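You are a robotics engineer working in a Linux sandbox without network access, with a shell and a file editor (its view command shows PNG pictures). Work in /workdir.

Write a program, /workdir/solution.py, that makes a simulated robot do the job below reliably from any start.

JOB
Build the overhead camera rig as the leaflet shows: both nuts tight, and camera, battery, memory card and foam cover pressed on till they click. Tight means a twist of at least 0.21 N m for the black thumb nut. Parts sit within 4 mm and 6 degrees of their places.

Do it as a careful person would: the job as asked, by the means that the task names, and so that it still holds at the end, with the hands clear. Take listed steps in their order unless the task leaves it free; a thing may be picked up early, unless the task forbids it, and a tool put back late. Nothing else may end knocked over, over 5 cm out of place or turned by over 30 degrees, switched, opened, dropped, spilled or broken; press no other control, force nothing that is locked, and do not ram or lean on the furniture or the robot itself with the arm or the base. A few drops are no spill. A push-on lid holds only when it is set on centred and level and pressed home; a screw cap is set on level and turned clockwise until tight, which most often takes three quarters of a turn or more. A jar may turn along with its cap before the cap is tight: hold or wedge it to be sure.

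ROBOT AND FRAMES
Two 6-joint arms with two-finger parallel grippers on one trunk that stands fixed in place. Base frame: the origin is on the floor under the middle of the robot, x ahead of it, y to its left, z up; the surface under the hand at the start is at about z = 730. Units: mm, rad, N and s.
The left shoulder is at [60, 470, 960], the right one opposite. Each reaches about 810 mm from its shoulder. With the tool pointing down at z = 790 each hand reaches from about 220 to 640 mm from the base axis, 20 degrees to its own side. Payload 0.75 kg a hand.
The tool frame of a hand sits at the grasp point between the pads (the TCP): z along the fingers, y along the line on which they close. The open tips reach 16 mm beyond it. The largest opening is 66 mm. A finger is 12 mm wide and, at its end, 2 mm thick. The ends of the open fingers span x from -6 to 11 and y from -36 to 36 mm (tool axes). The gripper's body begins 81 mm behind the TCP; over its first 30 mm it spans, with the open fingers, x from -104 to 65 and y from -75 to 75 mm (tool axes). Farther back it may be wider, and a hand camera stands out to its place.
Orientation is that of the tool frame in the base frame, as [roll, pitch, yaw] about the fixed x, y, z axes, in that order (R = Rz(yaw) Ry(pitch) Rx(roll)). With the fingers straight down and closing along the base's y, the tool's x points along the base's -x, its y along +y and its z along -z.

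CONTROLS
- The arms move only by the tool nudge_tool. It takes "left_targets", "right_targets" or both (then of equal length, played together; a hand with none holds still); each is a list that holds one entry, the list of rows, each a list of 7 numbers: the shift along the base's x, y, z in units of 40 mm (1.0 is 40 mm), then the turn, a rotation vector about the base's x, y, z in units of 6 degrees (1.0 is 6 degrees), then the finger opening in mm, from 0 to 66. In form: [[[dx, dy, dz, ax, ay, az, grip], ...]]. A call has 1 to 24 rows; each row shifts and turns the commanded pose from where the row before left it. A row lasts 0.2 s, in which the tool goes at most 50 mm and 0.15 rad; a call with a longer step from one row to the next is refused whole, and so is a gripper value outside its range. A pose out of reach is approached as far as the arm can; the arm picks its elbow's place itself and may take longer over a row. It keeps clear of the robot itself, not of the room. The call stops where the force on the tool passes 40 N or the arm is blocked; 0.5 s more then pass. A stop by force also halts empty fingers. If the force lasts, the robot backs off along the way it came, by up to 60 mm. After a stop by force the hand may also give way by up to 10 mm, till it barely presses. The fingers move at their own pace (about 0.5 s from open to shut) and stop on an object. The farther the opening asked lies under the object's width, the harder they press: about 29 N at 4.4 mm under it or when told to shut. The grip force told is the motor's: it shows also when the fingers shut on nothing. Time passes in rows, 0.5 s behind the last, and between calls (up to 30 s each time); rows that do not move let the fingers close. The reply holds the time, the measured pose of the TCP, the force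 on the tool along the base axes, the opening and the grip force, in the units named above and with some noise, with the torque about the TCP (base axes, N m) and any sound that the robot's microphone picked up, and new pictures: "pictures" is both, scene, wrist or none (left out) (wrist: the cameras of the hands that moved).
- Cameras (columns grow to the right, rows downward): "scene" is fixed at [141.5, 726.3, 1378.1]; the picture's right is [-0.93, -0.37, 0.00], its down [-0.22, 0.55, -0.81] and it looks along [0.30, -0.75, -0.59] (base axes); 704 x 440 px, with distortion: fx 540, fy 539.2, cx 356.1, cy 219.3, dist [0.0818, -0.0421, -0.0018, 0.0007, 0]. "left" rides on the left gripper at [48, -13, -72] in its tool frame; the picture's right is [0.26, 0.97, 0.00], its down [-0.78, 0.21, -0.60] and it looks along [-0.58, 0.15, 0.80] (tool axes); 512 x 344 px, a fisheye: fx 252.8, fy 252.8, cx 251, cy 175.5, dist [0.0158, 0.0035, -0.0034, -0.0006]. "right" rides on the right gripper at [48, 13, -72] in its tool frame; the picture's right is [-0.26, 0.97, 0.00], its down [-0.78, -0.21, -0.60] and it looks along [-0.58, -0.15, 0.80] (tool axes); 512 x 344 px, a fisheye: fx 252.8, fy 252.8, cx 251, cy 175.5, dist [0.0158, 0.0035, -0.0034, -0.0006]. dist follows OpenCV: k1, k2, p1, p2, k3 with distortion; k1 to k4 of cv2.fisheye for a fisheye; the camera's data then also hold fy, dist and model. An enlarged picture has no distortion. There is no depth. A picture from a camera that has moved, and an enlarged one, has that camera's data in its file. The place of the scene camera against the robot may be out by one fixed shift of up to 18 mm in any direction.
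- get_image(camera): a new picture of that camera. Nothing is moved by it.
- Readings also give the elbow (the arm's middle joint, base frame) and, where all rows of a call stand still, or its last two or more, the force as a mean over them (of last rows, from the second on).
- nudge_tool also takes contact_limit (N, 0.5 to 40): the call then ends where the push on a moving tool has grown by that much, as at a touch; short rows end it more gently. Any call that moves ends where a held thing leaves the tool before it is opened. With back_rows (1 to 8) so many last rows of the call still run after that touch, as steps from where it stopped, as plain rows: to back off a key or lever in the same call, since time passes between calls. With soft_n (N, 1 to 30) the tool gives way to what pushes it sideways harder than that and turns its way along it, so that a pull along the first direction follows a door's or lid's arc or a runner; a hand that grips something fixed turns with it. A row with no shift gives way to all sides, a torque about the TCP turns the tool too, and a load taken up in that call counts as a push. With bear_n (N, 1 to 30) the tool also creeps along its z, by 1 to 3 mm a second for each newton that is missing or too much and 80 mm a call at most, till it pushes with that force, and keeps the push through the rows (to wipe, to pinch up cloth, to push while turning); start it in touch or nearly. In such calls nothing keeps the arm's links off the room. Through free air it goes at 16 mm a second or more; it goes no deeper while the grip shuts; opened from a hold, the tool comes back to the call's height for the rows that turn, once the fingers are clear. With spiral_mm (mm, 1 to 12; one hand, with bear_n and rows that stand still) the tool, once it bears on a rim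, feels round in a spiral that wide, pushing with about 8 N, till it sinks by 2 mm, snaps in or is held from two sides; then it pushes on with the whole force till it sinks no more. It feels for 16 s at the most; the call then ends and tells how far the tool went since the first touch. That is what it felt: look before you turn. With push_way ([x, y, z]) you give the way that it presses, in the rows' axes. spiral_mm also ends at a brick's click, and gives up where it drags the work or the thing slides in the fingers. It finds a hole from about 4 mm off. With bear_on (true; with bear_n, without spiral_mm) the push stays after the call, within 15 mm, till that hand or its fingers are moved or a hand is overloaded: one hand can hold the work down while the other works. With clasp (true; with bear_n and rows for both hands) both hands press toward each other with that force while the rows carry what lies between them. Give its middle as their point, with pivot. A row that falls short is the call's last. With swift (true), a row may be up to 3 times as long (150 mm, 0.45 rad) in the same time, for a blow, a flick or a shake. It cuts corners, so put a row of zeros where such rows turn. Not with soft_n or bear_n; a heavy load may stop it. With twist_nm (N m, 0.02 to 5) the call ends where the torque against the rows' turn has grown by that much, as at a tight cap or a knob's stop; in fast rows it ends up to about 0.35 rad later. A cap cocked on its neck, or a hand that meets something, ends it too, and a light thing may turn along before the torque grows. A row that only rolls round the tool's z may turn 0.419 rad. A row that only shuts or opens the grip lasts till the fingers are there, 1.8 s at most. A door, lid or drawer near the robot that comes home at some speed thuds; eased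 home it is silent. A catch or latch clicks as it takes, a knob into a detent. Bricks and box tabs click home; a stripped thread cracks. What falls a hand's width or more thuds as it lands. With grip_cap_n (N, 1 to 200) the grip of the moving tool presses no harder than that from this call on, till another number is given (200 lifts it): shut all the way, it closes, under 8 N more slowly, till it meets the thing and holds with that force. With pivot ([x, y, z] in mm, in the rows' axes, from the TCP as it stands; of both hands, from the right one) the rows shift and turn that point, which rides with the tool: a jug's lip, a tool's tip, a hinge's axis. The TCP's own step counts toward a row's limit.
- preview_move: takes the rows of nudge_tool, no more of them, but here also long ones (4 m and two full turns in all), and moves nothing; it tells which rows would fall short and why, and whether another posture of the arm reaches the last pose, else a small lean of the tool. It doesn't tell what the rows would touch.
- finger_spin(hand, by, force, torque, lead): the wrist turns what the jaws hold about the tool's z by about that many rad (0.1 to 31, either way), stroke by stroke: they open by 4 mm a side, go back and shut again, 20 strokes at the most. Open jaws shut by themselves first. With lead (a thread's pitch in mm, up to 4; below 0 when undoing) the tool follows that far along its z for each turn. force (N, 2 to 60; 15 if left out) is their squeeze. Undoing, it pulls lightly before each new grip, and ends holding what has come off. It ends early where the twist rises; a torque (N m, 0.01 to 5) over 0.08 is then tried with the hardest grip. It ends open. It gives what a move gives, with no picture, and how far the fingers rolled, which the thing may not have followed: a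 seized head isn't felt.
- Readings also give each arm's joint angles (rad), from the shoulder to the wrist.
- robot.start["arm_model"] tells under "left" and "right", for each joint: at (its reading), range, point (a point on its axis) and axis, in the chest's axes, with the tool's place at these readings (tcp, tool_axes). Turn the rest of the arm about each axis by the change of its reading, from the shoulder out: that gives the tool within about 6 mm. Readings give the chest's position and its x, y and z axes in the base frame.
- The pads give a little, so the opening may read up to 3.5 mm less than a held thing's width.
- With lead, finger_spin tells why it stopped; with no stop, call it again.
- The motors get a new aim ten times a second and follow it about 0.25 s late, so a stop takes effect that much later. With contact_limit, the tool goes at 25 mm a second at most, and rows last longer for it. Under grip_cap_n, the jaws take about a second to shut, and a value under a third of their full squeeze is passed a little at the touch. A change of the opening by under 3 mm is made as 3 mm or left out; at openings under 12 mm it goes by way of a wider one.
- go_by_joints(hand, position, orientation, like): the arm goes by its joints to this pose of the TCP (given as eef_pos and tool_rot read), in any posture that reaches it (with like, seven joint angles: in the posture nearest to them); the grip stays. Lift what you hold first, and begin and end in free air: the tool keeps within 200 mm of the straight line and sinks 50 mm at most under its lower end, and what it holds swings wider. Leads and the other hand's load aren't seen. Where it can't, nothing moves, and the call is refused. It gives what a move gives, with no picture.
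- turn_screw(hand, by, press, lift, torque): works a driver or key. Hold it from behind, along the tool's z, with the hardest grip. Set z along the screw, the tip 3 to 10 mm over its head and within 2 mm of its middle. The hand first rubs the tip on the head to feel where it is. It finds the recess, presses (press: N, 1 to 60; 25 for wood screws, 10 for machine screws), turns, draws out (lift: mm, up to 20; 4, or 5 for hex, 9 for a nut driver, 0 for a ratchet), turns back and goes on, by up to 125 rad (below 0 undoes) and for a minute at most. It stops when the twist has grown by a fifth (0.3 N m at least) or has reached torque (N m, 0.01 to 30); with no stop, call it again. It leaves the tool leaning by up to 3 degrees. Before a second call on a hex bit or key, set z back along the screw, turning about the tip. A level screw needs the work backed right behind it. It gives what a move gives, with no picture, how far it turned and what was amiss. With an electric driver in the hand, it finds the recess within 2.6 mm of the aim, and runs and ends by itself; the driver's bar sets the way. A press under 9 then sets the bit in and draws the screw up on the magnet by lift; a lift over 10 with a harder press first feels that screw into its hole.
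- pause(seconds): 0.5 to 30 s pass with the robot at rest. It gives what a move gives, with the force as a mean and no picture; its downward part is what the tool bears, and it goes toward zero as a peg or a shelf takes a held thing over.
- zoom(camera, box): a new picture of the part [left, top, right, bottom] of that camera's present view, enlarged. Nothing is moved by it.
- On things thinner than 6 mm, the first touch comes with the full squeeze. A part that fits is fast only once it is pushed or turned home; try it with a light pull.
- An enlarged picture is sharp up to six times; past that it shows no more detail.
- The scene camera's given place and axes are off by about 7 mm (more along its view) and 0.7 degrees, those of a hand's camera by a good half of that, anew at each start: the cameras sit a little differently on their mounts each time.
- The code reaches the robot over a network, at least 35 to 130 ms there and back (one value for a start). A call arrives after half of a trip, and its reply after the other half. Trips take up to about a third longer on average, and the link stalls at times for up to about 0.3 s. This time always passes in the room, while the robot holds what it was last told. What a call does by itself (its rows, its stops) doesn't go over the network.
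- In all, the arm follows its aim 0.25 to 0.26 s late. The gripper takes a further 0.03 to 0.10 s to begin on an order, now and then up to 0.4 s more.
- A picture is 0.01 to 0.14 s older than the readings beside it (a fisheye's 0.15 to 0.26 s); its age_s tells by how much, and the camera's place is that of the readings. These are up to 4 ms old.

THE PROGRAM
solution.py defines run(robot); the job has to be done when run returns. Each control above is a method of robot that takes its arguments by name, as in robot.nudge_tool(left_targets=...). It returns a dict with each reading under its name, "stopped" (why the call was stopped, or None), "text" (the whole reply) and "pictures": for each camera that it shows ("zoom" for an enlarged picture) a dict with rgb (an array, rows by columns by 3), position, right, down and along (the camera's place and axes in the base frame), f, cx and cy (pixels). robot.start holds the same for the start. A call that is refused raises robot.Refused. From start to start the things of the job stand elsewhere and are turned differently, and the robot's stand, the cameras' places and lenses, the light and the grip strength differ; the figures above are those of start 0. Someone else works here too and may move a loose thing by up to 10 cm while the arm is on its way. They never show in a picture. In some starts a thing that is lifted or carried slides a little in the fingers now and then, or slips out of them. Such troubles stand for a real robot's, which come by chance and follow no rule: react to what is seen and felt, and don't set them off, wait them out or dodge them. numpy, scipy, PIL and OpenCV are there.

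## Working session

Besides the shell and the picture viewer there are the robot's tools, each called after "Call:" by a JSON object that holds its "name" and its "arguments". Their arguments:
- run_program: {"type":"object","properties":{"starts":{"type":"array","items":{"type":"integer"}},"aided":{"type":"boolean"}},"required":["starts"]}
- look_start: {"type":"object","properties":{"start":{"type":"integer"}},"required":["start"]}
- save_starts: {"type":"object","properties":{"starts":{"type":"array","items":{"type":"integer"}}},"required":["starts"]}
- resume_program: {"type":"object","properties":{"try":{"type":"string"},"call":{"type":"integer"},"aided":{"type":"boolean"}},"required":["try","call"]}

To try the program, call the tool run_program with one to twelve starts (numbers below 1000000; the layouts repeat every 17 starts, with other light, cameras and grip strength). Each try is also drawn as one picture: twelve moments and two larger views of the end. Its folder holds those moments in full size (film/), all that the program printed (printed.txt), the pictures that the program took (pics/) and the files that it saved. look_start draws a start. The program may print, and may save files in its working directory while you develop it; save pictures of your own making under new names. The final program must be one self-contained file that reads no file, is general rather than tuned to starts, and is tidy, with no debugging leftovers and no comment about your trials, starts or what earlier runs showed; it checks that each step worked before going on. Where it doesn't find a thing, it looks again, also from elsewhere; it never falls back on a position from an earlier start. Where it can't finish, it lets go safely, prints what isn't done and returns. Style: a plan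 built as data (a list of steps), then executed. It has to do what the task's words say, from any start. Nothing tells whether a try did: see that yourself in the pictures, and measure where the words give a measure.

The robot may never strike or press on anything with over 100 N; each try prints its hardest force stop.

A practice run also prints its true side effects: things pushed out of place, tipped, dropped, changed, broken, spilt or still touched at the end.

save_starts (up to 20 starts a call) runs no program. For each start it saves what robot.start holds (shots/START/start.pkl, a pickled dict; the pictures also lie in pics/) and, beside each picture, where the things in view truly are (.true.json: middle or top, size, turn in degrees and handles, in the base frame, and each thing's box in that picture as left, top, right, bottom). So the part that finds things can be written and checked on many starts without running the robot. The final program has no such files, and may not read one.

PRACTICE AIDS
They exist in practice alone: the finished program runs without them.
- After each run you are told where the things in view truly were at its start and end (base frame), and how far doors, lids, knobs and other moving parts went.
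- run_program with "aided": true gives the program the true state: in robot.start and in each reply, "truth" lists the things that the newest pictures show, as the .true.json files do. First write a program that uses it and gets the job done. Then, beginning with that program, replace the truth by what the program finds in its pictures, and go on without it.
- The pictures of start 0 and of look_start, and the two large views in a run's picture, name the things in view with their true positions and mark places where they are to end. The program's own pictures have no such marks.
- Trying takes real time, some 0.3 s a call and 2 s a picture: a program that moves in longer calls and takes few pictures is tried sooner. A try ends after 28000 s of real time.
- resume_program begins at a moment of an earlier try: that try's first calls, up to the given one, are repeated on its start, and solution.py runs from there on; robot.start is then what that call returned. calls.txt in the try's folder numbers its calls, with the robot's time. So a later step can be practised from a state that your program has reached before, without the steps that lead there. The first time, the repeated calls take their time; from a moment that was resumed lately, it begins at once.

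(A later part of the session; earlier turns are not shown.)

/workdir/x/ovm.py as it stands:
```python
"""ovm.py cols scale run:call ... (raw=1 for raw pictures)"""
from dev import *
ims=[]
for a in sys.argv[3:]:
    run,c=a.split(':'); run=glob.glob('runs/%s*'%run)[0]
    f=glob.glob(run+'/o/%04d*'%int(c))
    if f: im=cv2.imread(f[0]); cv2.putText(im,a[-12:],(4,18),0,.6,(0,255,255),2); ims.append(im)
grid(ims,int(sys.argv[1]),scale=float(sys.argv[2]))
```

```bash
cd /workdir && awk '$1>=1152 && $1<=1192' runs/053_start154/log.txt | cut -c1-170; echo; awk '$1>=466 && $1<=620' runs/053_start158/log.txt | grep -v "drive\|  go " | cut -c1-160 | head -130
```

```text
1152.5 #808     glide r err [-0.7  2.3 -5.3 -0.3  0.5  0.1] F [3.1 6.6 0.3]
1152.5 #810    seen height 0.6 off [-0.5  0.2  0.6 -0.7  0.9 -0.5] camera 0.75 (4.6,0.5); memory card 0.88 (1.2,0.7)
1152.5 #810 STEP 18 battery cpu 96
1152.5 #810   pick battery at [ 583.7 -348.4  749.8]: right tilt -52 at [ 0.  0. 41.] w18 cost 1.1
1160.0 #812     go r q4 -0.17 err [-1.1  1.3  5.5] dq [ 0.   -0.02  0.    0.    0.01 -0.  ]
1161.6 #813     drive r 30 err [1.7 1.9 1.8]
1161.6 #814     look r battery 0.92 (1.7,0.2)
1162.5 #815     glide r err [ 1.1  0.8  0.6  0.1 -0.1 -0.1] F [-1.6 -1.2  1. ]
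1162.5 #816     look r battery 0.92 (0.4,0.1)
1163.9 #817     glide r err [-0.2  0.2  0.4 -0.1 -0.3 -0. ] F [-2.3 -0.7  1.5]
1165.5 #818     shut 16.9 (w 18) force 32.8
1167.2 #819     glide r err [ 0.5 -0.4 -0.6  0.2  0.   0. ] F [ 3.2  1.5 -3.3]
1167.2 #820     hold r open 16.9 0.84 0.84 0.84 0.89 0.89 moved [0.1 0.2 0.6] [-1.4 -0.  -0.7]
1167.2 #820   insert right tilt -53 at [-1.2 -0.  40.6] w18 cost 0.2
1172.5 #822     go r q4 -0.01 err [-1.2 -1.3  1. ] dq [-0.   -0.01  0.01 -0.04  0.    0.04]
1173.3 #823   REPLY stopped (right hand): the held thing left the tool; the commanded pose is now the measured one ['heard: thud']
1173.3 #823     go r q4 0.15 err [ 22.7 -39.3   3.3] dq [-0.07 -0.02  0.08  0.14 -0.16  0.49]
1173.3 #823 PRINT trouble: the right arm did not get where it was sent
1176.2 #825     glide r err [ 21.6 -36.8   1.2  29.9  14.2 -17.9] F [ 0.5 -0.4  0.1]
1177.4 #826     go r q4 0.24 err [-5.6 11.8 -1.5] dq [ 0.02  0.01 -0.01 -0.03  0.02 -0.06]
1179.4 #827     drive r 10 err [-10.9   9.6   0.2]
1179.4 #828   scan right missing ['battery']
1181.0 #829     drive r 2 err [-7.   5.3 -1.1]
1181.0 #830   scan right missing ['battery']
1183.5 #831     drive r 7 err [-3.8  1.4 -1. ]
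1183.5 #832     judge battery wide 0.71/0.77 0.71/0.76 0.65/0.78 0.56/0.81L [585. 101. 751.]
1183.5 #833     judge battery close 0.92/0.77 0.92/0.77 0.82/0.77 0.82/0.77 [585. 101. 751.]
1183.5 #833   scan right missing []
1188.5 #834     drive l 13 err [-0.9  2.8 -0.3]
1188.5 #836     look l battery 0.71 (1.7,1.6)
1188.5 #836 PRINT trouble: no way is seen to bring the battery to its place
1191.5 #837     drive l 8 err [-0.8  2.3 -2.6]
1191.5 #839     look l battery 0.67 (2.7,1.9)
1191.5 #839 PRINT trouble: no way is seen to bring the battery to its place

 466.7 #382     glide r err [ 0.5 -0.  -0.8 -0.2  0.4 -0.4] F [ 0.3 -0.7 -0.9]
 466.7 #384    seen height 2.1 off [ 0.4  0.1  2.1 -0.8 -0.   0.3] right post 0.79 (0.4,0.6)
 466.7 #384 STEP 8 left diffuser cpu 57
 466.7 #384   pick diffuser at [361.1 282.9 745.9]: left tilt 53 at [ 0. 14. 58.] w4 cost 0.7
 471.9 #386     look l diffuser 0.88 (2.8,0.7)
 472.9 #387     glide l err [ 0.3 -0.1  0.1  0.2  0.   0.2] F [-0.2 -0.1  0.9]
 472.9 #388     look l diffuser 0.88 (1.5,0.3)
 474.4 #389     glide l err [-0.4 -0.8 -0.4 -0.   0.1  0.2] F [-0.4  0.7  1.2]
 475.9 #390     shut 2.8 (w 4) force 33.1
 477.9 #391     glide l err [ 1.   0.3  2.2 -0.1 -0.6  0. ] F [ 0.3 -1.1 -1.9]
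 477.9 #392     hold l open 2.8 0.83 0.82 0.82 0.83 0.84 moved [-0.1 -0.4  0.1] [-0.1  0.7 -0.3]
 477.9 #392   insert left tilt 52 at [-0.1 13.9 57.5] w4 cost 0.7
 491.1 #399     hold l open 2.8 0.87 0.87 0.87 0.87 0.87 0.84 0.84 0.84 0.84 0.84 moved [-0.3  3.7 -0. ] [0.1 0.2 2.7]
 491.1 #400     look l diffuser 0.85 (0.7,0.4); left light panel 0.77 (1.6,1.0); left post 0.88 (0.6,0.3)
 491.1 #401     look r diffuser 0.89 (0.1,0.1); left light panel 0.65 (0.6,0.2); left sleeve 0.75 (0.6,0.4)
 491.1 #401    watch h 11.9 error [3.44 3.57]
 493.4 #402     glide l err [ 0.9  0.9  1.1 -0.1 -0.1  0.2] F [ 0.5 -1.7  1.1]
 493.4 #403     look l diffuser 0.83 (0.1,0.1); left light panel 0.74 (0.3,0.2); left post 0.86 (0.1,0.2)
 493.4 #404     look r diffuser 0.88 (0.2,0.0); left light panel 0.64 (0.4,0.1); left sleeve 0.73 (0.1,0.1)
 493.4 #404    watch h 8.2 error [1.6 0.4]
 494.5 #405     glide l err [ 1.3  0.7  0.4 -0.   0.1  0.4] F [-0.4  0.   1.1]
 494.5 #406     look l diffuser 0.83 (0.0,0.1); left light panel 0.75 (0.4,0.1); left post 0.86 (0.1,0.0)
 494.5 #407     look r diffuser 0.87 (0.3,0.0); left light panel 0.64 (0.3,0.1); left sleeve 0.73 (0.1,0.1)
 494.5 #407    watch h 5.5 error [1.18 0.24]
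 495.6 #408     glide l err [ 1.1  1.  -0.2  0.  -0.1  0.2] F [ 2.3 -3.4 -0.5]
 496.4 #409     glide l err [ 0.2  0.4 -0.4 -0.  -0.2 -0.1] F [ 1.9 -3.7  0. ]
 496.4 #409    slide from 49.6 error [0.6  0.22]
 496.4 #409    lowest 4.0
 497.2 #410     lead1 z 941.8 err [-0.   0.3  0.1  0.1 -0.1  0.1] F [-1.8  2.   0.1] M [-0.01  0.02 -0.01]
 497.9 #411     lead1 z 938.3 err [-0.  -0.2  0.2 -0.2 -0.2  0.1] F [-0.7  0.   0.6] M [ 0.03 -0.01  0.06]
 498.7 #412     lead1 z 934.8 err [-0.3 -0.7  0.5 -0.1  0.1 -0.2] F [0.3 0.4 1.6] M [0.03 0.03 0.03]
 499.4 #413     lead1 z 931.3 err [-0.5 -0.2 -0.4 -0.   0.2 -0.3] F [0.  1.5 0.9] M [-0.06  0.03  0.  ]
 500.6 #414     lead1 z 911.3 err [-0.3  0.7  1.1  0.   0.1 -0.2] F [0.1 0.  2. ] M [0.04 0.05 0.05]
 501.6 #415     lead1 z 899.7 err [ 0.2  0.   1.2  0.1 -0.1  0.1] F [ 0.4 -0.4  1. ] M [0.01 0.02 0.08]
 501.6 #415    slid True to 5.2 error [0.54 0.17]
 501.6 #416     look l diffuser 0.77 (0.1,0.1)
 504.5 #418     glide l err [ 0.1 -0.7 -2.1  0.1  0.  -0.2] F [ 2.6 -3.2 -0.7]
 504.5 #420    seen height 1.4 off [-0.1 -0.4  1.4  1.1 -0.3 -0.1] left light panel 0.69 (1.2,0.1); diffuser 0.71 (0.7,0.5)
 504.5 #420 STEP 9 right diffuser cpu 60
 504.5 #420   pick diffuser at [360.8 232.9 744.9]: left tilt 38 at [ 0. 14. 45.] w4 cost 1.0
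 515.1 #423     look l diffuser 0.86 (1.8,0.9)
 516.1 #424     glide l err [-1.6  0.4 -0.6  0.2  0.4  0.1] F [-2.3  0.6  1.2]
 516.1 #425     look l diffuser 0.85 (1.4,0.2)
 517.8 #426     glide l err [-2.8  1.4 -2.2  0.4  0.5 -0.3] F [ 2.9 -1.2 -0.6]
 518.5 #427     glide l err [ 0.5  0.8 -1.8  0.1  0.   0. ] F [-0.8 -0.1 -1.8]
 519.3 #428     glide l err [-0.7  0.9 -1.1 -0.   0.2  0.1] F [ 3.6 -1.7 -1. ]
 520.9 #429     shut 2.8 (w 4) force 33.1
 522.6 #430     glide l err [ 0.4 -0.  -0.  -0.1 -0.3 -0. ] F [ 1.5 -0.5 -2. ]
 522.6 #431     hold l open 2.8 0.83 0.83 0.83 0.84 0.83 moved [-0.1  0.1  0.1] [ 0.2 -1.  -0.8]
 522.6 #431   hand_over diffuser at [360.6 231.4 785.8]: left tilt 38 at [  0.2 -12.4  43.4] w4 cost 0.1 -> right tilt 68 at [ 0. 14. 58.] w4 cost 3.5
 528.0 #433     hold l open 2.8 0.85 0.85 0.85 0.85 0.85 moved [ 0.1  0.1 -0. ] [ 0.  -0.1  0. ]
 531.3 #435     look r diffuser 0.88 (1.2,0.1)
 532.3 #436     glide r err [ 0.1 -0.8 -0.  -0.1  0.1  0.2] F [ 0.5 -0.2  1.4]
 532.3 #437     look r diffuser 0.87 (1.2,0.1)
 533.8 #438     glide r err [ 0.  -0.4  0.3  0.2 -0.2 -0.1] F [-2.6 -2.2  0.1]
 535.4 #439     shut 2.8 (w 4) force 33.2
 538.1 #441     glide l err [-0.4 -0.4  4.7 -0.6 -0.2  0.1] F [ 1.9 -2.1  1.4]
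 538.1 #442     hold r open 2.8 0.79 0.78 0.78 0.78 0.79 moved [-0.1 -0.1 -0.4] [ 0.1  0.1 -0.8]
 538.1 #442   insert right tilt 68 at [ 0.1 14.7 57.4] w4 cost 0.3
 546.9 #448     hold r open 2.8 0.87 0.88 0.87 0.88 0.87 0.87 0.88 0.88 0.88 0.88 moved [-0.   0.7  0.3] [-0.1 -0.4 -0. ]
 546.9 #449     look r diffuser 0.87 (0.4,0.3); right light panel 0.61 (1.2,0.8); right post 0.89 (0.5,0.2)
 546.9 #450     look l diffuser 0.93 (0.2,0.0); right light panel 0.55 (1.2,0.3)
 546.9 #450    watch h 11.8 error [4.61 1.54]
 549.3 #451     glide r err [-0.4 -1.8  0.7  0.1 -0.1 -0.4] F [ 0.2 -0.5  1.1]
 549.3 #452     look r diffuser 0.87 (0.1,0.1); right light panel 0.62 (0.2,0.1); right post 0.91 (0.2,0.1)
 549.3 #453     look l diffuser 0.94 (0.2,0.0); right light panel 0.55 (0.3,0.1)
 549.3 #453    watch h 7.6 error [2.03 0.42]
 550.4 #454     glide r err [ 0.3 -0.7 -1.1 -0.3  0.1 -0.2] F [-1.1 -1.7 -0.8]
 550.4 #455     look r diffuser 0.89 (0.0,0.0); right light panel 0.69 (0.2,0.0); right post 0.91 (0.1,0.0)
 550.4 #456     look l diffuser 0.93 (0.0,0.0); right light panel 0.55 (0.2,0.1)
 550.4 #456    watch h 3.8 error [1.04 0.4 ]
 551.5 #457     glide r err [-0.1 -0.6 -0.   0.3  0.  -0.3] F [0.3 0.8 0.9]
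 551.5 #457    slide from 50.4 error [0.41 0.44]
 551.5 #457    lowest 6.0
 552.3 #458     lead1 z 939.6 err [-0.1 -0.1  0.9 -0.2  0.   0.1] F [-0.3  0.1  1.4] M [-0.01  0.01 -0.1 ]
 553.1 #459     lead1 z 936.1 err [ 0.   0.8  3.9 -0.1 -0.4  0.2] F [-0.5 -0.1  3.1] M [0.04 0.09 0.03]
 553.8 #460     lead1 z 932.6 err [ 0.3  1.5  7.2 -0.2 -0.9  0.2] F [-1.4  0.8  6.6] M [-0.01  0.16  0.02]
 556.0 #461     lead8 z 940.1 err [-1.4  0.7  0.  -0.1 -0.   0. ] F [-1.3 -1.   3.6] M [-0.02  0.06  0.07]
 558.2 #462     lead8 z 940.1 err [-1.5  0.8  0.  -0.2  0.2  0.1] F [-2.  -1.7  4. ] M [0.02 0.08 0.08]
 560.3 #463     lead8 z 940.1 err [-1.3  1.1 -0.2 -0.2  0.   0.4] F [-3.6 -2.5  4.6] M [-0.01  0.11  0.09]
 560.3 #463    slid False to 47.2 error [1.64 0.43]
 561.1 #464     glide r err [-1.4  1.2 -0.3 -0.4 -0.1  0.3] F [-0.2  0.7  0.7]
 561.1 #466     hold r open 2.8 0.90 0.90 0.90 0.90 0.89 0.90 0.90 0.90 0.91 0.91 moved [-0.2  0.2  0.1] [0.  0.3 0.1]
 561.1 #467     look r diffuser 0.89 (0.1,0.1); right light panel 0.63 (0.5,0.5); right post 0.89 (0.3,0.2)
 561.1 #468     look l diffuser 0.95 (0.0,0.0); right light panel 0.54 (0.2,0.1)
 561.1 #468    watch h 12.2 error [2.05 0.15]
 563.1 #469     glide r err [-0.   1.8  2.8  0.5 -0.3  0.3] F [-1.8 -1.3  0.8]
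 563.1 #470     look r diffuser 0.91 (0.1,0.0); right light panel 0.64 (0.8,0.1); right post 0.91 (0.3,0.1)
 563.1 #471     look l diffuser 0.95 (0.3,0.0); right light panel 0.53 (0.2,0.1)
 563.1 #471    watch h 10.7 error [2.23 0.69]
 564.1 #472     glide r err [-0.   0.4  0.2 -0.2 -0.  -0.1] F [-0.6 -0.1  0. ]
 564.1 #473     look r diffuser 0.90 (0.0,0.0); right light panel 0.68 (0.2,0.0); right post 0.89 (0.1,0.0)
 564.1 #474     look l diffuser 0.93 (0.2,0.0); right light panel 0.54 (0.1,0.1)
 564.1 #474    watch h 5.1 error [0.94 0.29]
 565.2 #475     glide r err [-0.2 -0.1 -0.  -0.1  0.1 -0.1] F [1.1 0.1 0.3]
 565.2 #475    slide from 50.5 error [0.46 0.2 ]
 565.2 #475    lowest 5.0
 566.0 #476     lead1 z 939.5 err [-0.5 -0.3  0.9  0.1  0.1 -0. ] F [-0.4  0.6  1.5] M [ 0.04  0.02 -0.04]
 566.7 #477     lead1 z 936.0 err [-0.2  0.3  4.1 -0.  -0.2  0.2] F [-0.3  0.   5.4] M [-0.01  0.14  0.01]
 568.9 #478     lead8 z 940.1 err [-0.5 -0.4 -0.3  0.1  0.2  0. ] F [-2.2 -1.9  5.8] M [0.01 0.09 0.12]
 571.1 #479     lead8 z 940.1 err [-0.7  0.1 -0.4  0.1 -0.1 -0.1] F [-1.3 -1.3  4.9] M [0.01 0.06 0.09]
 573.2 #480     lead8 z 940.1 err [-0.6 -0.1 -0.2 -0.2  0.2  0.1] F [-0.7 -1.4  4.1] M [ 0.01 -0.04  0.08]
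 573.2 #480    slid False to 47.4 error [0.84 0.3 ]
 574.0 #481     glide r err [-1.2 -0.9 -0.9 -0.2  0.1  0.1] F [-0.7 -0.2  0.2]
 574.0 #483     hold r open 2.8 0.88 0.89 0.89 0.89 0.89 0.92 0.92 0.92 0.92 0.92 moved [0.1 0.1 0.2] [ 0.1 -0.  -0.1]
 574.0 #484     look r diffuser 0.88 (0.1,0.2); right light panel 0.61 (0.6,0.1); right post 0.89 (0.2,0.1)
 574.0 #485     look l diffuser 0.95 (0.1,0.0); right light panel 0.51 (0.4,0.1); right sleeve 0.90 (0.3,0.1)
 574.0 #485    watch h 11.3 error [2.27 0.2 ]
 576.2 #486     glide r err [ 0.2  0.2  2.6  0.2 -0.1  0.2] F [-0.3 -1.1  1.2]
 576.2 #487     look r diffuser 0.90 (0.0,0.0); right light panel 0.62 (1.1,0.2); right post 0.90 (0.4,0.1)
 576.2 #488     look l diffuser 0.94 (0.4,0.0); right light panel 0.52 (0.2,0.0)
 576.2 #488    watch h 10.1 error [0.37 0.41]
 577.2 #489     glide r err [ 0.9  1.3  2.   0.6 -0.3  0.1] F [ 0.2 -0.9  0.4]
 577.2 #490     look r diffuser 0.91 (0.0,0.0); right light panel 0.67 (0.4,0.1); right post 0.90 (0.1,0.0)
 577.2 #491     look l diffuser 0.94 (0.1,0.0); right light panel 0.50 (0.1,0.0)
 577.2 #491    watch h 6.5 error [1.37 0.63]
 578.3 #492     glide r err [ 0.8 -0.5 -1.2 -0.1  0.1 -0.3] F [-0.3 -0.6  0.4]
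 579.1 #493     glide r err [-0.3 -0.6 -1.4 -0.2  0.3 -0.1] F [3.3 2.  0.3]
 579.8 #494     glide r err [-0.4 -0.4 -0.2 -0.1  0.1 -0.2] F [1.4 0.  0.5]
 579.8 #494    slide from 49.8 error [0.67 0.24]
 579.8 #494    lowest 5.0
 580.6 #495     lead1 z 938.7 err [ 0.3  0.9  1.4  0.2 -0.3 -0. ] F [-0.8  0.5  3. ] M [ 0.04  0.05 -0.02]
 581.4 #496     lead1 z 935.2 err [ 0.2  1.5  5.  -0.  -0.6  0.3] F [-0.2  0.4  6. ] M [0.04 0.14 0.02]
 583.5 #497     lead8 z 940.4 err [-0.7  0.4 -0.4  0.1  0.   0.2] F [-2.9 -1.8  5.5] M [-0.01  0.1   0.05]
 585.7 #498     lead8 z 940.4 err [-0.7  1.2 -0.4 -0.2  0.2  0.3] F [-2.9 -2.8  4.7] M [-0.06  0.08  0.07]
 587.9 #499     lead8 z 940.4 err [-0.4  0.5 -0.3  0.1  0.1  0. ] F [-2.7 -2.3  4.5] M [-0.06  0.11  0.06]
 587.9 #499    slid False to 47.6 error [0.82 0.16]
 588.6 #500     glide r err [-0.8 -0.3 -0.8 -0.3  0.1  0.1] F [-0.5 -0.1  0.2]
 588.6 #502     hold r open 2.8 0.89 0.88 0.88 0.88 0.89 0.90 0.90 0.90 0.91 0.90 moved [0.1 0.1 0.2] [ 0.1 -0.1 -0.5]
 588.6 #503     look r diffuser 0.90 (0.4,0.2); right light panel 0.61 (0.6,0.0); right post 0.91 (0.3,0.1)
```

```bash
cd /workdir && grep -n "lens" runs/053_start159/log.txt | head -40 | cut -c1-170; awk '$1>=270 && $1<=312' runs/053_start159/log.txt | cut -c1-170; awk '$1>=640 && $1<=680' runs/053_start159/log.txt | cut -c1-170; cat src/j_find.py
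```

```text
20:  28.2 #19   scan left missing ['camera', 'light panel', 'light panel', 'lens', 'sleeve', 'foam cover', 'nut', 'nut']
24:  35.0 #22     judge lens wide 0.74/0.72 0.48/0.68 0.45/0.66 0.44/0.65 [ 494. -256.  773.]
25:  35.0 #23     judge lens close 0.63/0.68 0.40/0.64 0.37/0.62 0.32/0.58 [ 495. -255.  773.]
812:1117.1 #725 STEP 15 lens cpu 88
813:1117.1 #725   pick lens at [ 500.8 -257.   742.2]: right tilt -37 at [  0.  -27.3  58.8] w55 cost 1.3
815:1124.8 #729 PRINT trouble: the lens is not as it was
817:1129.7 #731     judge lens wide 0.42/0.45 0.40/0.42 0.39/0.44 0.35/0.44 [ 467. -268.  769.]
818:1129.7 #731   scan right missing ['lens']
820:1138.1 #733     judge lens wide 0.39/0.46 0.37/0.44 0.32/0.51L 0.28/0.50L [ 469. -275.  769.]
821:1138.1 #733   scan right missing ['lens']
823:1148.9 #735     judge lens wide 0.57/0.47 0.50/0.52L 0.42/0.51 0.41/0.51 [ 463. -272.  769.]
824:1148.9 #736     judge lens close 0.42/0.40 0.32/0.43L 0.28/0.42L 0.27/0.41 [ 463. -272.  769.]
825:1148.9 #736   scan right missing ['lens']
827:1153.9 #738   scan right missing ['lens']
829:1159.3 #740   scan right missing ['lens']
831:1162.8 #742     judge lens wide 0.35/0.46 0.33/0.46 0.33/0.42 0.31/0.51L [ 455. -274.  775.]
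832:1162.8 #742   scan right missing ['lens']
834:1171.0 #744   scan left missing ['lens']
836:1179.2 #746   scan left missing ['lens']
838:1187.0 #748   scan left missing ['lens']
840:1192.6 #750   scan left missing ['lens']
842:1198.8 #752   scan left missing ['lens']
844:1200.8 #754   scan left missing ['lens']
845:1200.8 #754 PRINT trouble: the lens is nowhere to be seen
847:1203.8 #756     judge lens wide 0.40/0.46 0.32/0.51L 0.28/0.39 0.26/0.51L [ 468. -275.  769.]
848:1203.8 #756   scan right missing ['lens']
850:1214.3 #758     judge lens wide 0.36/0.44 0.35/0.45 0.32/0.42 0.32/0.41 [ 473. -267.  773.]
851:1214.3 #758   scan right missing ['lens']
853:1219.3 #760     judge lens wide 0.41/0.51 0.40/0.52 0.39/0.51 0.30/0.54L [ 466. -270.  769.]
854:1219.3 #760   scan right missing ['lens']
856:1224.3 #762     judge lens wide 0.59/0.43 0.51/0.49L 0.40/0.43 0.39/0.41 [ 458. -271.  773.]
857:1224.3 #763     judge lens close 0.47/0.41 0.42/0.39 0.35/0.43L 0.34/0.43L [ 457. -271.  773.]
858:1224.3 #763   scan right missing ['lens']
860:1232.4 #765     judge lens wide 0.38/0.44 0.37/0.49 0.36/0.44 0.32/0.46 [ 465. -272.  769.]
861:1232.4 #765   scan right missing ['lens']
863:1241.6 #768     judge lens wide 0.35/0.44 0.34/0.41 0.31/0.49 0.31/0.44 [ 473. -269.  769.]
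864:1241.6 #768   scan right missing ['lens']
866:1248.8 #770   scan left missing ['lens']
868:1256.9 #772   scan left missing ['lens']
870:1262.6 #774   scan left missing ['lens']
 271.0 #201     glide l err [-1.   1.5 -2.4  0.2 -0.   0.2] F [ 3.4 -1.7 -1.3]
 271.0 #203    seen height -0.6 off [-0.6  0.1 -0.6  0.1 -0.1  0.4] left post 0.86 (1.0,0.7); sleeve 0.75 (0.7,0.3)
 271.0 #203 STEP 5 right sleeve cpu 33
 271.0 #203   pick sleeve at [297.  -23.6 741.9]: right tilt -8 at [ 0.  0. 25.] w30 cost 0.5
 276.1 #205     go r q4 0.17 err [-1.4 -1.6 -8.3] dq [ 0.    0.01  0.01 -0.03 -0.01  0.03]
 279.3 #206     drive r 23 err [-0.9  0.2 -1.7]
 279.3 #207     look r sleeve 0.85 (0.8,0.1)
 280.3 #208     glide r err [-2.  -1.9 -2.3 -0.4  0.2 -0. ] F [0.1 0.6 0.8]
 281.2 #209     glide r err [-0.2  1.4  2.4  0.1  0.   0. ] F [0.2 0.3 0.4]
 281.9 #210     glide r err [-1.2 -0.7 -2.3 -0.2  0.1  0. ] F [-0.7 -1.3  0.7]
 281.9 #211     look r sleeve 0.88 (0.2,0.1)
 283.7 #212     glide r err [ 0.3 -1.  -0.7 -0.4  0.1 -0.1] F [ 0.2 -0.7  0.6]
 285.3 #213     shut 29.1 (w 30) force 33.2
 286.7 #214     glide r err [-0.5  0.1 -4.4 -0.1  0.2  0.3] F [ 0.4  0.8 -1.5]
 286.7 #215     hold r open 29.1 0.85 0.85 0.85 0.84 0.85 moved [-0.3 -0.  -0.1] [-0.1  0.1 -0. ]
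 286.7 #215   set_down sleeve at [296.7 -24.8 762.3]: right tilt -8 at [-0.1 -0.3 24.1] w30 cost 0.3
 291.6 #216     drive r 15 err [-1.8  1.3 -0.1]
 291.6 #217     hold r open 29.1 0.48 0.48 0.74 0.74 0.65 0.75 0.75 0.74 0.76 moved [  0.9 -10.2   0.1] [ 0.2  2.  -2.2]
 291.6 #217 PRINT trouble: the sleeve has moved in the fingers
 291.6 #218     hold r open 29.1 0.74 0.75 0.75 0.75 0.75 moved [-0.6  0.  -0.3] [ 0.1  0.  -0.1]
 291.6 #218   set_down sleeve at [ 342.9 -342.1  768.7]: right tilt -18 at [ 0.3  1.7 21.8] w30 cost 0.4
 295.4 #219     drive r 6 err [ 1.7 -2.9  1.1]
 295.4 #220     hold r open 29.1 0.84 0.84 0.84 0.83 0.62 moved [ 0.6 -0.1  0.3] [-0.1  0.1  0. ]
 297.1 #221     glide r err [ 3.2 -3.2  6.2 -0.6 -1.1 -2.9] F [-8.3 -9.3 18.6]
 298.4 #222     glide r err [ 5.3 -8.2 10.2 -1.1 -0.9 -4.4] F [-13.9 -17.2  31.3]
 299.3 #223   REPLY stopped in row 1 (right hand): the force on the tool passed its limit at 46 N (the readings are from after the stop); the commanded pose is now the me
 300.1 #224     go r q4 1.12 err [ 0.3 -0.  -0.1] dq [-0.   -0.    0.    0.   -0.   -0.01]
 300.1 #224 PRINT trouble: stopped in row 1 (right hand): the force on the tool passed its limit at 46 N (the readings are from after the stop); the commanded pose is now
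 302.3 #226     glide r err [-0.6  2.9 -2.9  0.4  0.1  1.4] F [ 0.7  1.7 -1.4]
 302.3 #226   pick sleeve at [ 351.2 -245.3  741.7]: right tilt 53 at [ 0.  0. 25.] w30 cost 0.8
 306.1 #228     go r q4 -0.32 err [ 2.4  2.2 -0.7] dq [ 0.01  0.01 -0.01  0.01  0.01 -0.02]
 307.7 #229     drive r 14 err [ 0.6 -0.1 -2.5]
 307.7 #230     look r sleeve 0.89 (3.4,4.3)
 308.7 #231     glide r err [ 1.1  0.6 -0.   0.1 -0.3 -0. ] F [-0.8 -1.   1.7]
 308.7 #232     look r sleeve 0.85 (0.7,0.2)
 310.5 #233     glide r err [-0.7  0.3 -0.3 -0.1 -0.2  0.5] F [-0.7 -0.8  2.1]
 640.5 #529     glide r err [-1.7  1.8 -3.  -0.2  0.2  0.3] F [-0.2  0.7 -2. ]
 640.5 #531    seen height 0.5 off [-1.  -1.1  0.5 -0.2  0.1  0.2] bridge 0.67 (0.8,0.0)
 640.5 #531 STEP 11 left nut cpu 65
 640.5 #531   pick nut at [ 402.4 -259.7  742.2]: right tilt 53 at [-6.9  0.  18.8] w29 cost 2.3
 648.7 #533     drive r 26 err [-3.1 -1.2 -1.5]
 648.7 #535     look r nut 0.60 (5.2,2.5)
 650.3 #536     glide r err [-1.1  0.7 -1.  -0.1  0.   0.2] F [-0.1  0.7 -2.5]
 650.3 #537     look r nut 0.59 (0.6,0.1)
 651.8 #538     glide r err [-3.4  1.8  4.  -0.3 -0.1  0.8] F [-1.3  0.   8. ]
 652.6 #539     glide r err [ 1.2  1.8  4.  -0.4 -0.2  0.9] F [-3.7  0.4 12.4]
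 653.6 #540     glide r err [ 2.1  1.   4.1 -0.3 -0.2  0.7] F [-0.8  0.  13. ]
 653.6 #540 PRINT trouble: the fingers do not get round the nut
 656.0 #542     glide r err [-0.5 -2.9 -5.5  0.4  0.4 -0.7] F [ 0.3  0.2 -2.6]
 656.0 #542   pick nut at [ 402.  -257.2  737.9]: right tilt 0 at [ 2.4  0.  21. ] w29 cost 3.9
 664.2 #543     drive r 11 err [ 1.8 -1.5 -1.9]
 664.2 #545 PRINT trouble: the nut is not as it was
 668.6 #546     drive r 14 err [ 0.1 -0.8 -0.9]
 668.6 #547     judge nut wide 0.63/0.64 0.56/0.72L 0.46/0.53 0.40/0.60 [ 415. -323.  750.]
 668.6 #548     judge nut close 0.76/0.82 0.76/0.81 0.61/0.82L 0.61/0.82L [ 415. -322.  750.]
 668.6 #548   scan right missing []
 668.6 #548   pick nut at [ 414.8 -322.4  741.9]: right tilt 53 at [-6.9  0.  18.8] w29 cost 3.0
 677.6 #550     drive r 23 err [-2.7 -2.2 -1. ]
 677.6 #551     look r nut 0.85 (0.8,0.1)
 678.8 #552     glide r err [-0.4 -1.2 -0.4 -0.1  0.3  0.1] F [-1.5 -1.1  2.1]
 678.8 #553     look r nut 0.84 (0.3,0.0)


# ---------------------------------------------------------------- finding things

HALF_BOARD, BOARD_HEIGHT = BOARD.size[:2] / 2, BOARD.size[2]
BRIDGE_ON_BOARD = shift(-95, 0, 14)
SEARCHED = np.array([span(-200, 270, -520, 520, -12, 40)])
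SURE_FIT, CLEAR_FIT = 0.55, 0.65
# For the left hand, and mirrored for the right: a place on the board, the way to look at it, and from how far.
BEARINGS = [((0, 0), (1, -0.5, -2), 380), ((40, 0), (0, -1, -1.5), 380), ((-50, 0), (0, 0, -1), 400),
            ((0, 40), (1, 0, -1), 380), ((60, -40), (0.5, -0.5, -1), 420), ((-40, 0), (0.5, 0.3, -1), 340)]
SURVEY = [((20, 100), (1, 0, -1), 400), ((-110, 200), (0, 0, -1), 330), ((20, 330), (0.5, 0, -1), 330)]
SEARCH_SPOTS = np.array([(x, y) for y in (380, -380, 190, -190, 0) for x in (-110, 80)], float)


def let_down(kind, T, half, drop):
    """A pose on the plane of a slab's top let down on the slab, beside it or across its edge; and whether it is level."""
    centre, corners = carry(T, kind.shape.centre)[:2], carry(T, kind.blocks).reshape(-1, 3)
    i = np.argmax(np.abs(centre) - half)
    outward = np.eye(3)[i] * np.sign(centre[i])
    beyond = corners[corners[:, 2] < corners[:, 2].min() + 2] @ outward - half[i]
    over = abs(centre[i]) - half[i]
    if over < 0:
        return T, over < -8
    if beyond.min() > 0:
        return shift(z=-drop) @ T, beyond.min() > 4
    edge = pose(outward * half[i])
    tip = rotation(np.cross((0, 0, 1), outward) * np.arcsin(drop / max(beyond.max(), 30)))
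    return edge @ pose(R=tip) @ inv(edge) @ T, False


class Finder(Traveller):
    """Searches pictures for things whose places are not known."""

    def __init__(self, robot):
        super().__init__(robot)
        self.bridge, self.foot = [self.add(name, kind) for name, kind in LOOSE][:2]
        self.probe = Frame(self.belief)

    def grounds(self, kind):
        """The big things on the board that a thing of this kind may have fallen on."""
        fallen = self.foot.built and (kind is BRIDGE or not kind.tops)
        return [t for t in self.things if fallen and t.known and t.kind.tops and t.kind is not kind and is_low(t.blocks).any()]

    def laid(self, kind, T):
        """A pose on the board's plane let down on a big thing, the board or the table; and whether it is level.
        One that is given on the table's plane stays there."""
        if carry(T, kind.shape.corners)[:, 2].min() < -BOARD_HEIGHT / 2:
            return T, False
        for ground in self.grounds(kind):
            frame = upright(inv(self.board.T) @ ground.T)
            local = shift(z=frame[2, 3]) @ inv(frame) @ T
            for sx, sy, top in ground.kind.tops:
                if ground is self.foot:
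                    on_top, level = let_down(kind, local, (sx / 2, sy / 2), top)
                    if carry(on_top, kind.shape.centre)[2] > carry(T, kind.shape.centre)[2] - top + 1.5:
                        return shift(z=top) @ frame @ on_top, level
                elif (np.abs(carry(local, kind.shape.centre)[:2]) < (sx / 2, sy / 2)).all():
                    return shift(z=top) @ frame @ local, False
        return let_down(kind, T, HALF_BOARD, BOARD_HEIGHT)

    def lay(self, frame, kind, T, mm, leans):
        """Believe that a part's frame lies within so many mm of this pose on the board's plane, or leans on something there."""
        T, level = self.laid(kind, T)
        T, loose = self.board.T @ shift(z=10 * leans) @ T, 12 if leans else 0.3 if level else 5
        frame.put(None, T, (mm, mm, loose + 0.1), (loose, loose, mm), axes=SAME, about=carry(T, kind.shape.centre))

    def patches(self, hand, picture, thing):
        """How well each pixel has the thing's colour, and which pixels show a ground where nothing known stands."""
        view, grounds = inv(hand.camera.T) @ self.board.T, self.grounds(thing.kind)
        free = ~picture.cover(self.screen(picture, hand, [t for t in self.things if t.rides_on(thing)], grounds), 3)
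        if self.surveyed:
            free &= picture.cover(carry(view, SEARCHED)) & ~picture.cover(carry(view, ROUND_BOARD[::2]), 6)
        tops = [free & picture.cover(carry(inv(hand.camera.T), t.blocks[is_low(t.blocks)]), 3) for t in grounds]
        tint = picture.tint(thing.kind.colour, free & picture.cover(carry(view, BOARD.blocks[:1])) & ~np.any(tops, 0))
        for ground, top in zip(grounds, tops):
            odd = picture.stands_out(top) if top.any() else 1
            tint[top] *= odd
            free[top] = ground is self.foot or odd > 0.3
        return tint * free, free

    def guesses(self, hand, picture, thing, rests):
        """Poses on the board's plane at which the thing's outline fits a patch of its colour, the best first."""
        kind, view = thing.kind, inv(hand.camera.T) @ self.board.T
        eye, tint = inv(view), self.patches(hand, picture, thing)[0]

        def under(pixel, T):
            """T shifted so that, once it is let down, its middle shows at the pixel."""
            ray, centre = eye[:3, :3] @ picture.rays(pixel), carry(shift(z=22) @ T, kind.shape.centre)
            for _ in range(3):
                T = shift(*(eye[:3, 3] + ray * (centre[2] - eye[2, 3]) / min(ray[2], -0.1) - centre)[:2]) @ T
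                centre = carry(self.laid(kind, T)[0], kind.shape.centre)
            return T

        def hugs_board(T):
            return 0.25 < (np.abs(carry(T, kind.shape.centre)[:2]) - HALF_BOARD).max() / kind.size.max() < 0.8

        scale = picture.f * -eye[2, 2] / eye[2, 3]
        density = cv2.GaussianBlur(cv2.resize(tint, None, fx=0.25, fy=0.25, interpolation=cv2.INTER_AREA),
                                   (0, 0), max(scale * np.sort(kind.size)[1] / 13, 1))
        peaks = np.argwhere((density > 0.25) & (density >= cv2.dilate(density, np.ones((7, 7)))))
        peaks = peaks[np.argsort(-density[peaks[:, 0], peaks[:, 1]])[:5], ::-1] * 4.0 + 1.5
        found, wide = [], cv2.dilate(tint, None, iterations=3)
        beside = [(peak, rest) for peak in peaks for rest in shift(z=-BOARD_HEIGHT) @ rests if hugs_board(under(peak, rest))]
        for peak, rest in [*itertools.product(peaks, rests), *beside]:
            for T in kind.headings(rest, 600 / scale / norm((rest[:3, :3] @ kind.size)[:2])):
                T = under(peak, T)
                for fit in picture.slide(kind.shape, view @ self.laid(kind, T)[0], scale * (0.3 * kind.size.max() + 5), 1):
                    score = fit.score * (0.4 + 0.6 * picture.sample(wide, picture.project(fit.points)).mean())
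                    found.append((score, under(picture.project(carry(fit.T, kind.shape.centre)), T)))
        best = []
        for score, T in sorted(found, key=lambda guess: -guess[0]):
            if len(best) < 6 and score > 0.2 and all(norm(gap(T, other) * (1, 1, 1, 30, 30, 30)) > 12 for other in best):
                best.append(T)
        before = inv(self.board.T) @ thing.T
        return [max(T @ kind.alike, key=lambda turned: (turned * before)[:3, :3].sum()) for T in best]

    def judge(self, hand, picture, thing, guesses, tumbled):
        """Fit the thing from each guess: how well its edges, its silhouette and its colour agree, the guess, the fit,
        and whether it leans on something; the best first."""
        shape, (tint, free) = thing.kind.shape, self.patches(hand, picture, thing)
        judged = []
        for (T, start), leans in itertools.product(guesses, (False, True) if tumbled else [False]):
            self.lay(self.probe, thing.kind, T, 6, leans)
            prior, spread = inv(hand.camera.T) @ self.probe.T, self.belief.spread(self.probe, hand.camera)
            fit = picture.settle(shape, prior if start is None else start, prior, spread, 8)
            fit = picture.polish(shape, fit, prior, spread) if fit.score > 0.35 - 0.1 * leans else fit
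            inner = picture.cover(carry(fit.T, shape.triangles))
            near, far = (cv2.dilate(inner.astype(np.uint8), None, iterations=n) > 0 for n in (3, 8))
            shown = (inner & free).sum() / (inner.sum() + 1)
            shown *= picture.inside(picture.project(carry(fit.T, shape.points))).mean()
            if shown > 0.6 and len(fit.points):
                rim = picture.sample(cv2.erode(np.float32(inner), None, iterations=2), picture.project(fit.points)) < 0.9
                colour = tint[inner & free].mean() - tint[far & ~near].mean()
                bonus = picture.mark_bonus(thing.kind, fit.T) - TWIN_MARGIN * (T[2, 2] < 0.9) - 0.15 * leans
                edges = np.average(fit.matches, weights=1 + 2 * rim)
                judged.append((edges + 0.3 * (colour + shown - 1.7) + bonus, T, fit, leans))
        return sorted(judged, key=lambda entry: -entry[0])

    def search(self, hand, picture, thing, tumbled):
        """Look for the thing all over a wide picture, and make sure of it in an enlarged one."""
        kind = thing.kind
        rests = kind.rests if self.setbacks > 1 else kind.steady if tumbled or kind is FOAM else kind.steady[:1]
        judged = self.judge(hand, picture, thing, [(T, None) for T in self.guesses(hand, picture, thing, rests)], tumbled)
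        if not judged or judged[0][0] < SURE_FIT - 0.1:
            return False
        place = judged[0][2].T
        close = self.snap(hand, np.concatenate([carry(hand.camera.T @ place @ twin, kind.shape.corners)
                                                for twin in (SAME, *kind.twins)]))
        guesses = [(T, fit.T) for worth, T, fit, _ in judged[:4] if worth > judged[0][0] - 0.2]
        guesses += [(judged[0][1] @ twin, fit.T) for twin in kind.twins
                    for fit in close.slide(kind.shape, place @ twin, 6 * close.f / place[2, 3], 1)]
        judged = self.judge(hand, close, thing, guesses, tumbled)
        if not judged or judged[0][0] < (SURE_FIT if hand.bearings else CLEAR_FIT):
            return False
        _, T, fit, leans = judged[0]
        self.lay(thing, kind, T, 60, leans)
        self.accept(hand, thing, fit)
        thing.known, thing.sightings = True, thing.sightings + 1
        return True

    def lay_out_kit(self):
        """The bridge's props tell where the board is, and the board where to look for the racks."""
        T = upright(self.bridge.T) @ inv(BRIDGE_ON_BOARD)
        self.board.put(None, shift(z=BOARD_Z - T[2, 3]) @ T, (40, 40, 0.3), (0.1, 0.1, 10))
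        self.belief.update(self.board, self.bridge, inv(BRIDGE_ON_BOARD), np.diag([4, 4, 4, 1e5, 1e5, 1e5]), 0, 0)
        self.board.known = self.surveyed = True
        for name, kind, place, contents in RACKS:
            rack = self.add(name, kind)
            rack.put(self.board, self.board.T @ place, (5, 5, 0.3), (0.2, 0.2, 2))
            rack.known = True
            for part_name, part_kind, slot in contents:
                part = self.add(part_name, part_kind)
                part.put(rack, rack.T @ slot, (0.6, 0.6, 0.5), (0.8, 0.8, 1.5))
                part.known, part.sightings = True, 1

    def overview(self, hand, spot, direction, distance):
        """A wide picture of a spot on the board, given as for the left hand; None if there is no place to take it from."""
        mirror = np.array([1, hand.sign, 1])
        q = self.viewpoint(hand, carry(self.board.T, (*spot, 0) * mirror), distance, facing(direction * mirror), self.things)
        if q is not None:
            hand.grip = hand.grip if hand.holds else WIDEST
            self.travel(hand, q)
            return self.snap(hand)

    def take_bearings(self, hand, *view):
        """Learn how the arm's readings are off from a picture of the bridge and the foot, if they fit it clearly."""
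        picture, seen = self.overview(hand, *view), False
        for thing in (self.bridge, self.foot) if picture else ():
            if thing.known:
                seen |= bool(self.sight(hand, picture, thing, CLEAR_FIT))
            elif thing is self.bridge or self.surveyed:
                seen |= self.search(hand, picture, thing, False)
            if self.bridge.known and not self.surveyed:
                self.lay_out_kit()
        hand.bearings += seen and self.foot.known

    def scan(self, hand, *view, tumbled=False):
        """Take a wide picture of a place: sight the known things in it, and search it for the others."""
        picture, absent = self.overview(hand, *view), set()
        if picture is None:
            return
        for thing in sorted(self.things, key=lambda thing: thing not in (self.bridge, self.foot)):
            if thing.known and not any(thing.rides_on(h) for h in self.hands):
                thing.sightings += bool(self.sight(hand, picture, thing, SURE_FIT))
        for thing in self.things:
            if not (thing.known or thing.kind in absent or self.search(hand, picture, thing, tumbled)):
                absent.add(thing.kind)

    def survey(self):
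        """Calibrate the arms on the big parts, and find everything else."""
        for hand in self.hands:
            self.set_grip(hand, 24, 3)
            self.check_mount(hand)
            hand.grip = WIDEST
        for view, hand in itertools.product(BEARINGS, self.hands):
            if hand.bearings < 2:
                self.take_bearings(hand, *view)
        if not all(hand.bearings for hand in self.hands):
            raise Trouble('the bridge and the foot do not show clearly')
        for view, hand in itertools.product(SURVEY, self.hands):
            self.scan(hand, *view)
        for thing in self.things:
            if thing.kind.colour == 'brown' and not thing.sightings:
                thing.known = False
        for thing in self.things:
            if not self.find(thing):
                raise Trouble('the %s is nowhere to be seen' % thing.name)

    def outlook(self, x, y, distance):
        """The free hand nearest to a spot on the board, and a view of that spot from a chance direction."""
        hand = min(self.hands, key=lambda hand: (bool(hand.holds or hand.way_out), -y * hand.sign))
        return hand, (x, y * hand.sign), (*self.chance.uniform(-0.5, 0.5, 2) + (0.4, -0.3), -1), distance

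    def find(self, thing):
        """Search for a thing from ever other places, first round where it was last believed to be; True once it is known."""
        spots = list(SEARCH_SPOTS)
        if thing.sightings:
            last = np.clip(carry(inv(self.board.T), thing.centre)[:2], -HALF_BOARD, HALF_BOARD)
            spots = sorted(spots + [last, last], key=lambda spot: norm(spot - last))
        for x, y in spots:
            if not thing.known:
                self.scan(*self.outlook(x, y, 300), tumbled=thing.sightings + self.setbacks > 0)
        return thing.known

    def relocate(self, thing):
        """Make sure of the place of a rack or of the foot; True if it has been moved, with all that stands in it."""
        before = thing.T
        for _ in range(4):
            hand, *view = self.outlook(*(inv(self.board.T) @ before)[:2, 3], 280 + 0.4 * thing.kind.size.max())
            picture = self.overview(hand, *view)
            if picture and (self.sight(hand, picture, thing, SURE_FIT) or self.search(hand, picture, thing, False)):
                break
        return norm(gap(before, thing.T) * (1, 1, 1, 100, 100, 100)) > 5
```

```bash
cd /workdir && ./py x/ovm.py 4 0.75 053_start159:23 053_start159:220 053_start159:230 053_start159:535 053_start159:545 053_start159:547 053_start159:728 053_start159:736 && cp v/m1.png v/a159.png; ./py x/ovm.py 4 0.75 053_start158:449 053_start158:450 053_start158:455 053_start158:456 053_start158:403 053_start158:404 053_start154:833 053_start154:836 && cp v/m1.png v/a158.png
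```

```text
(no output)
```

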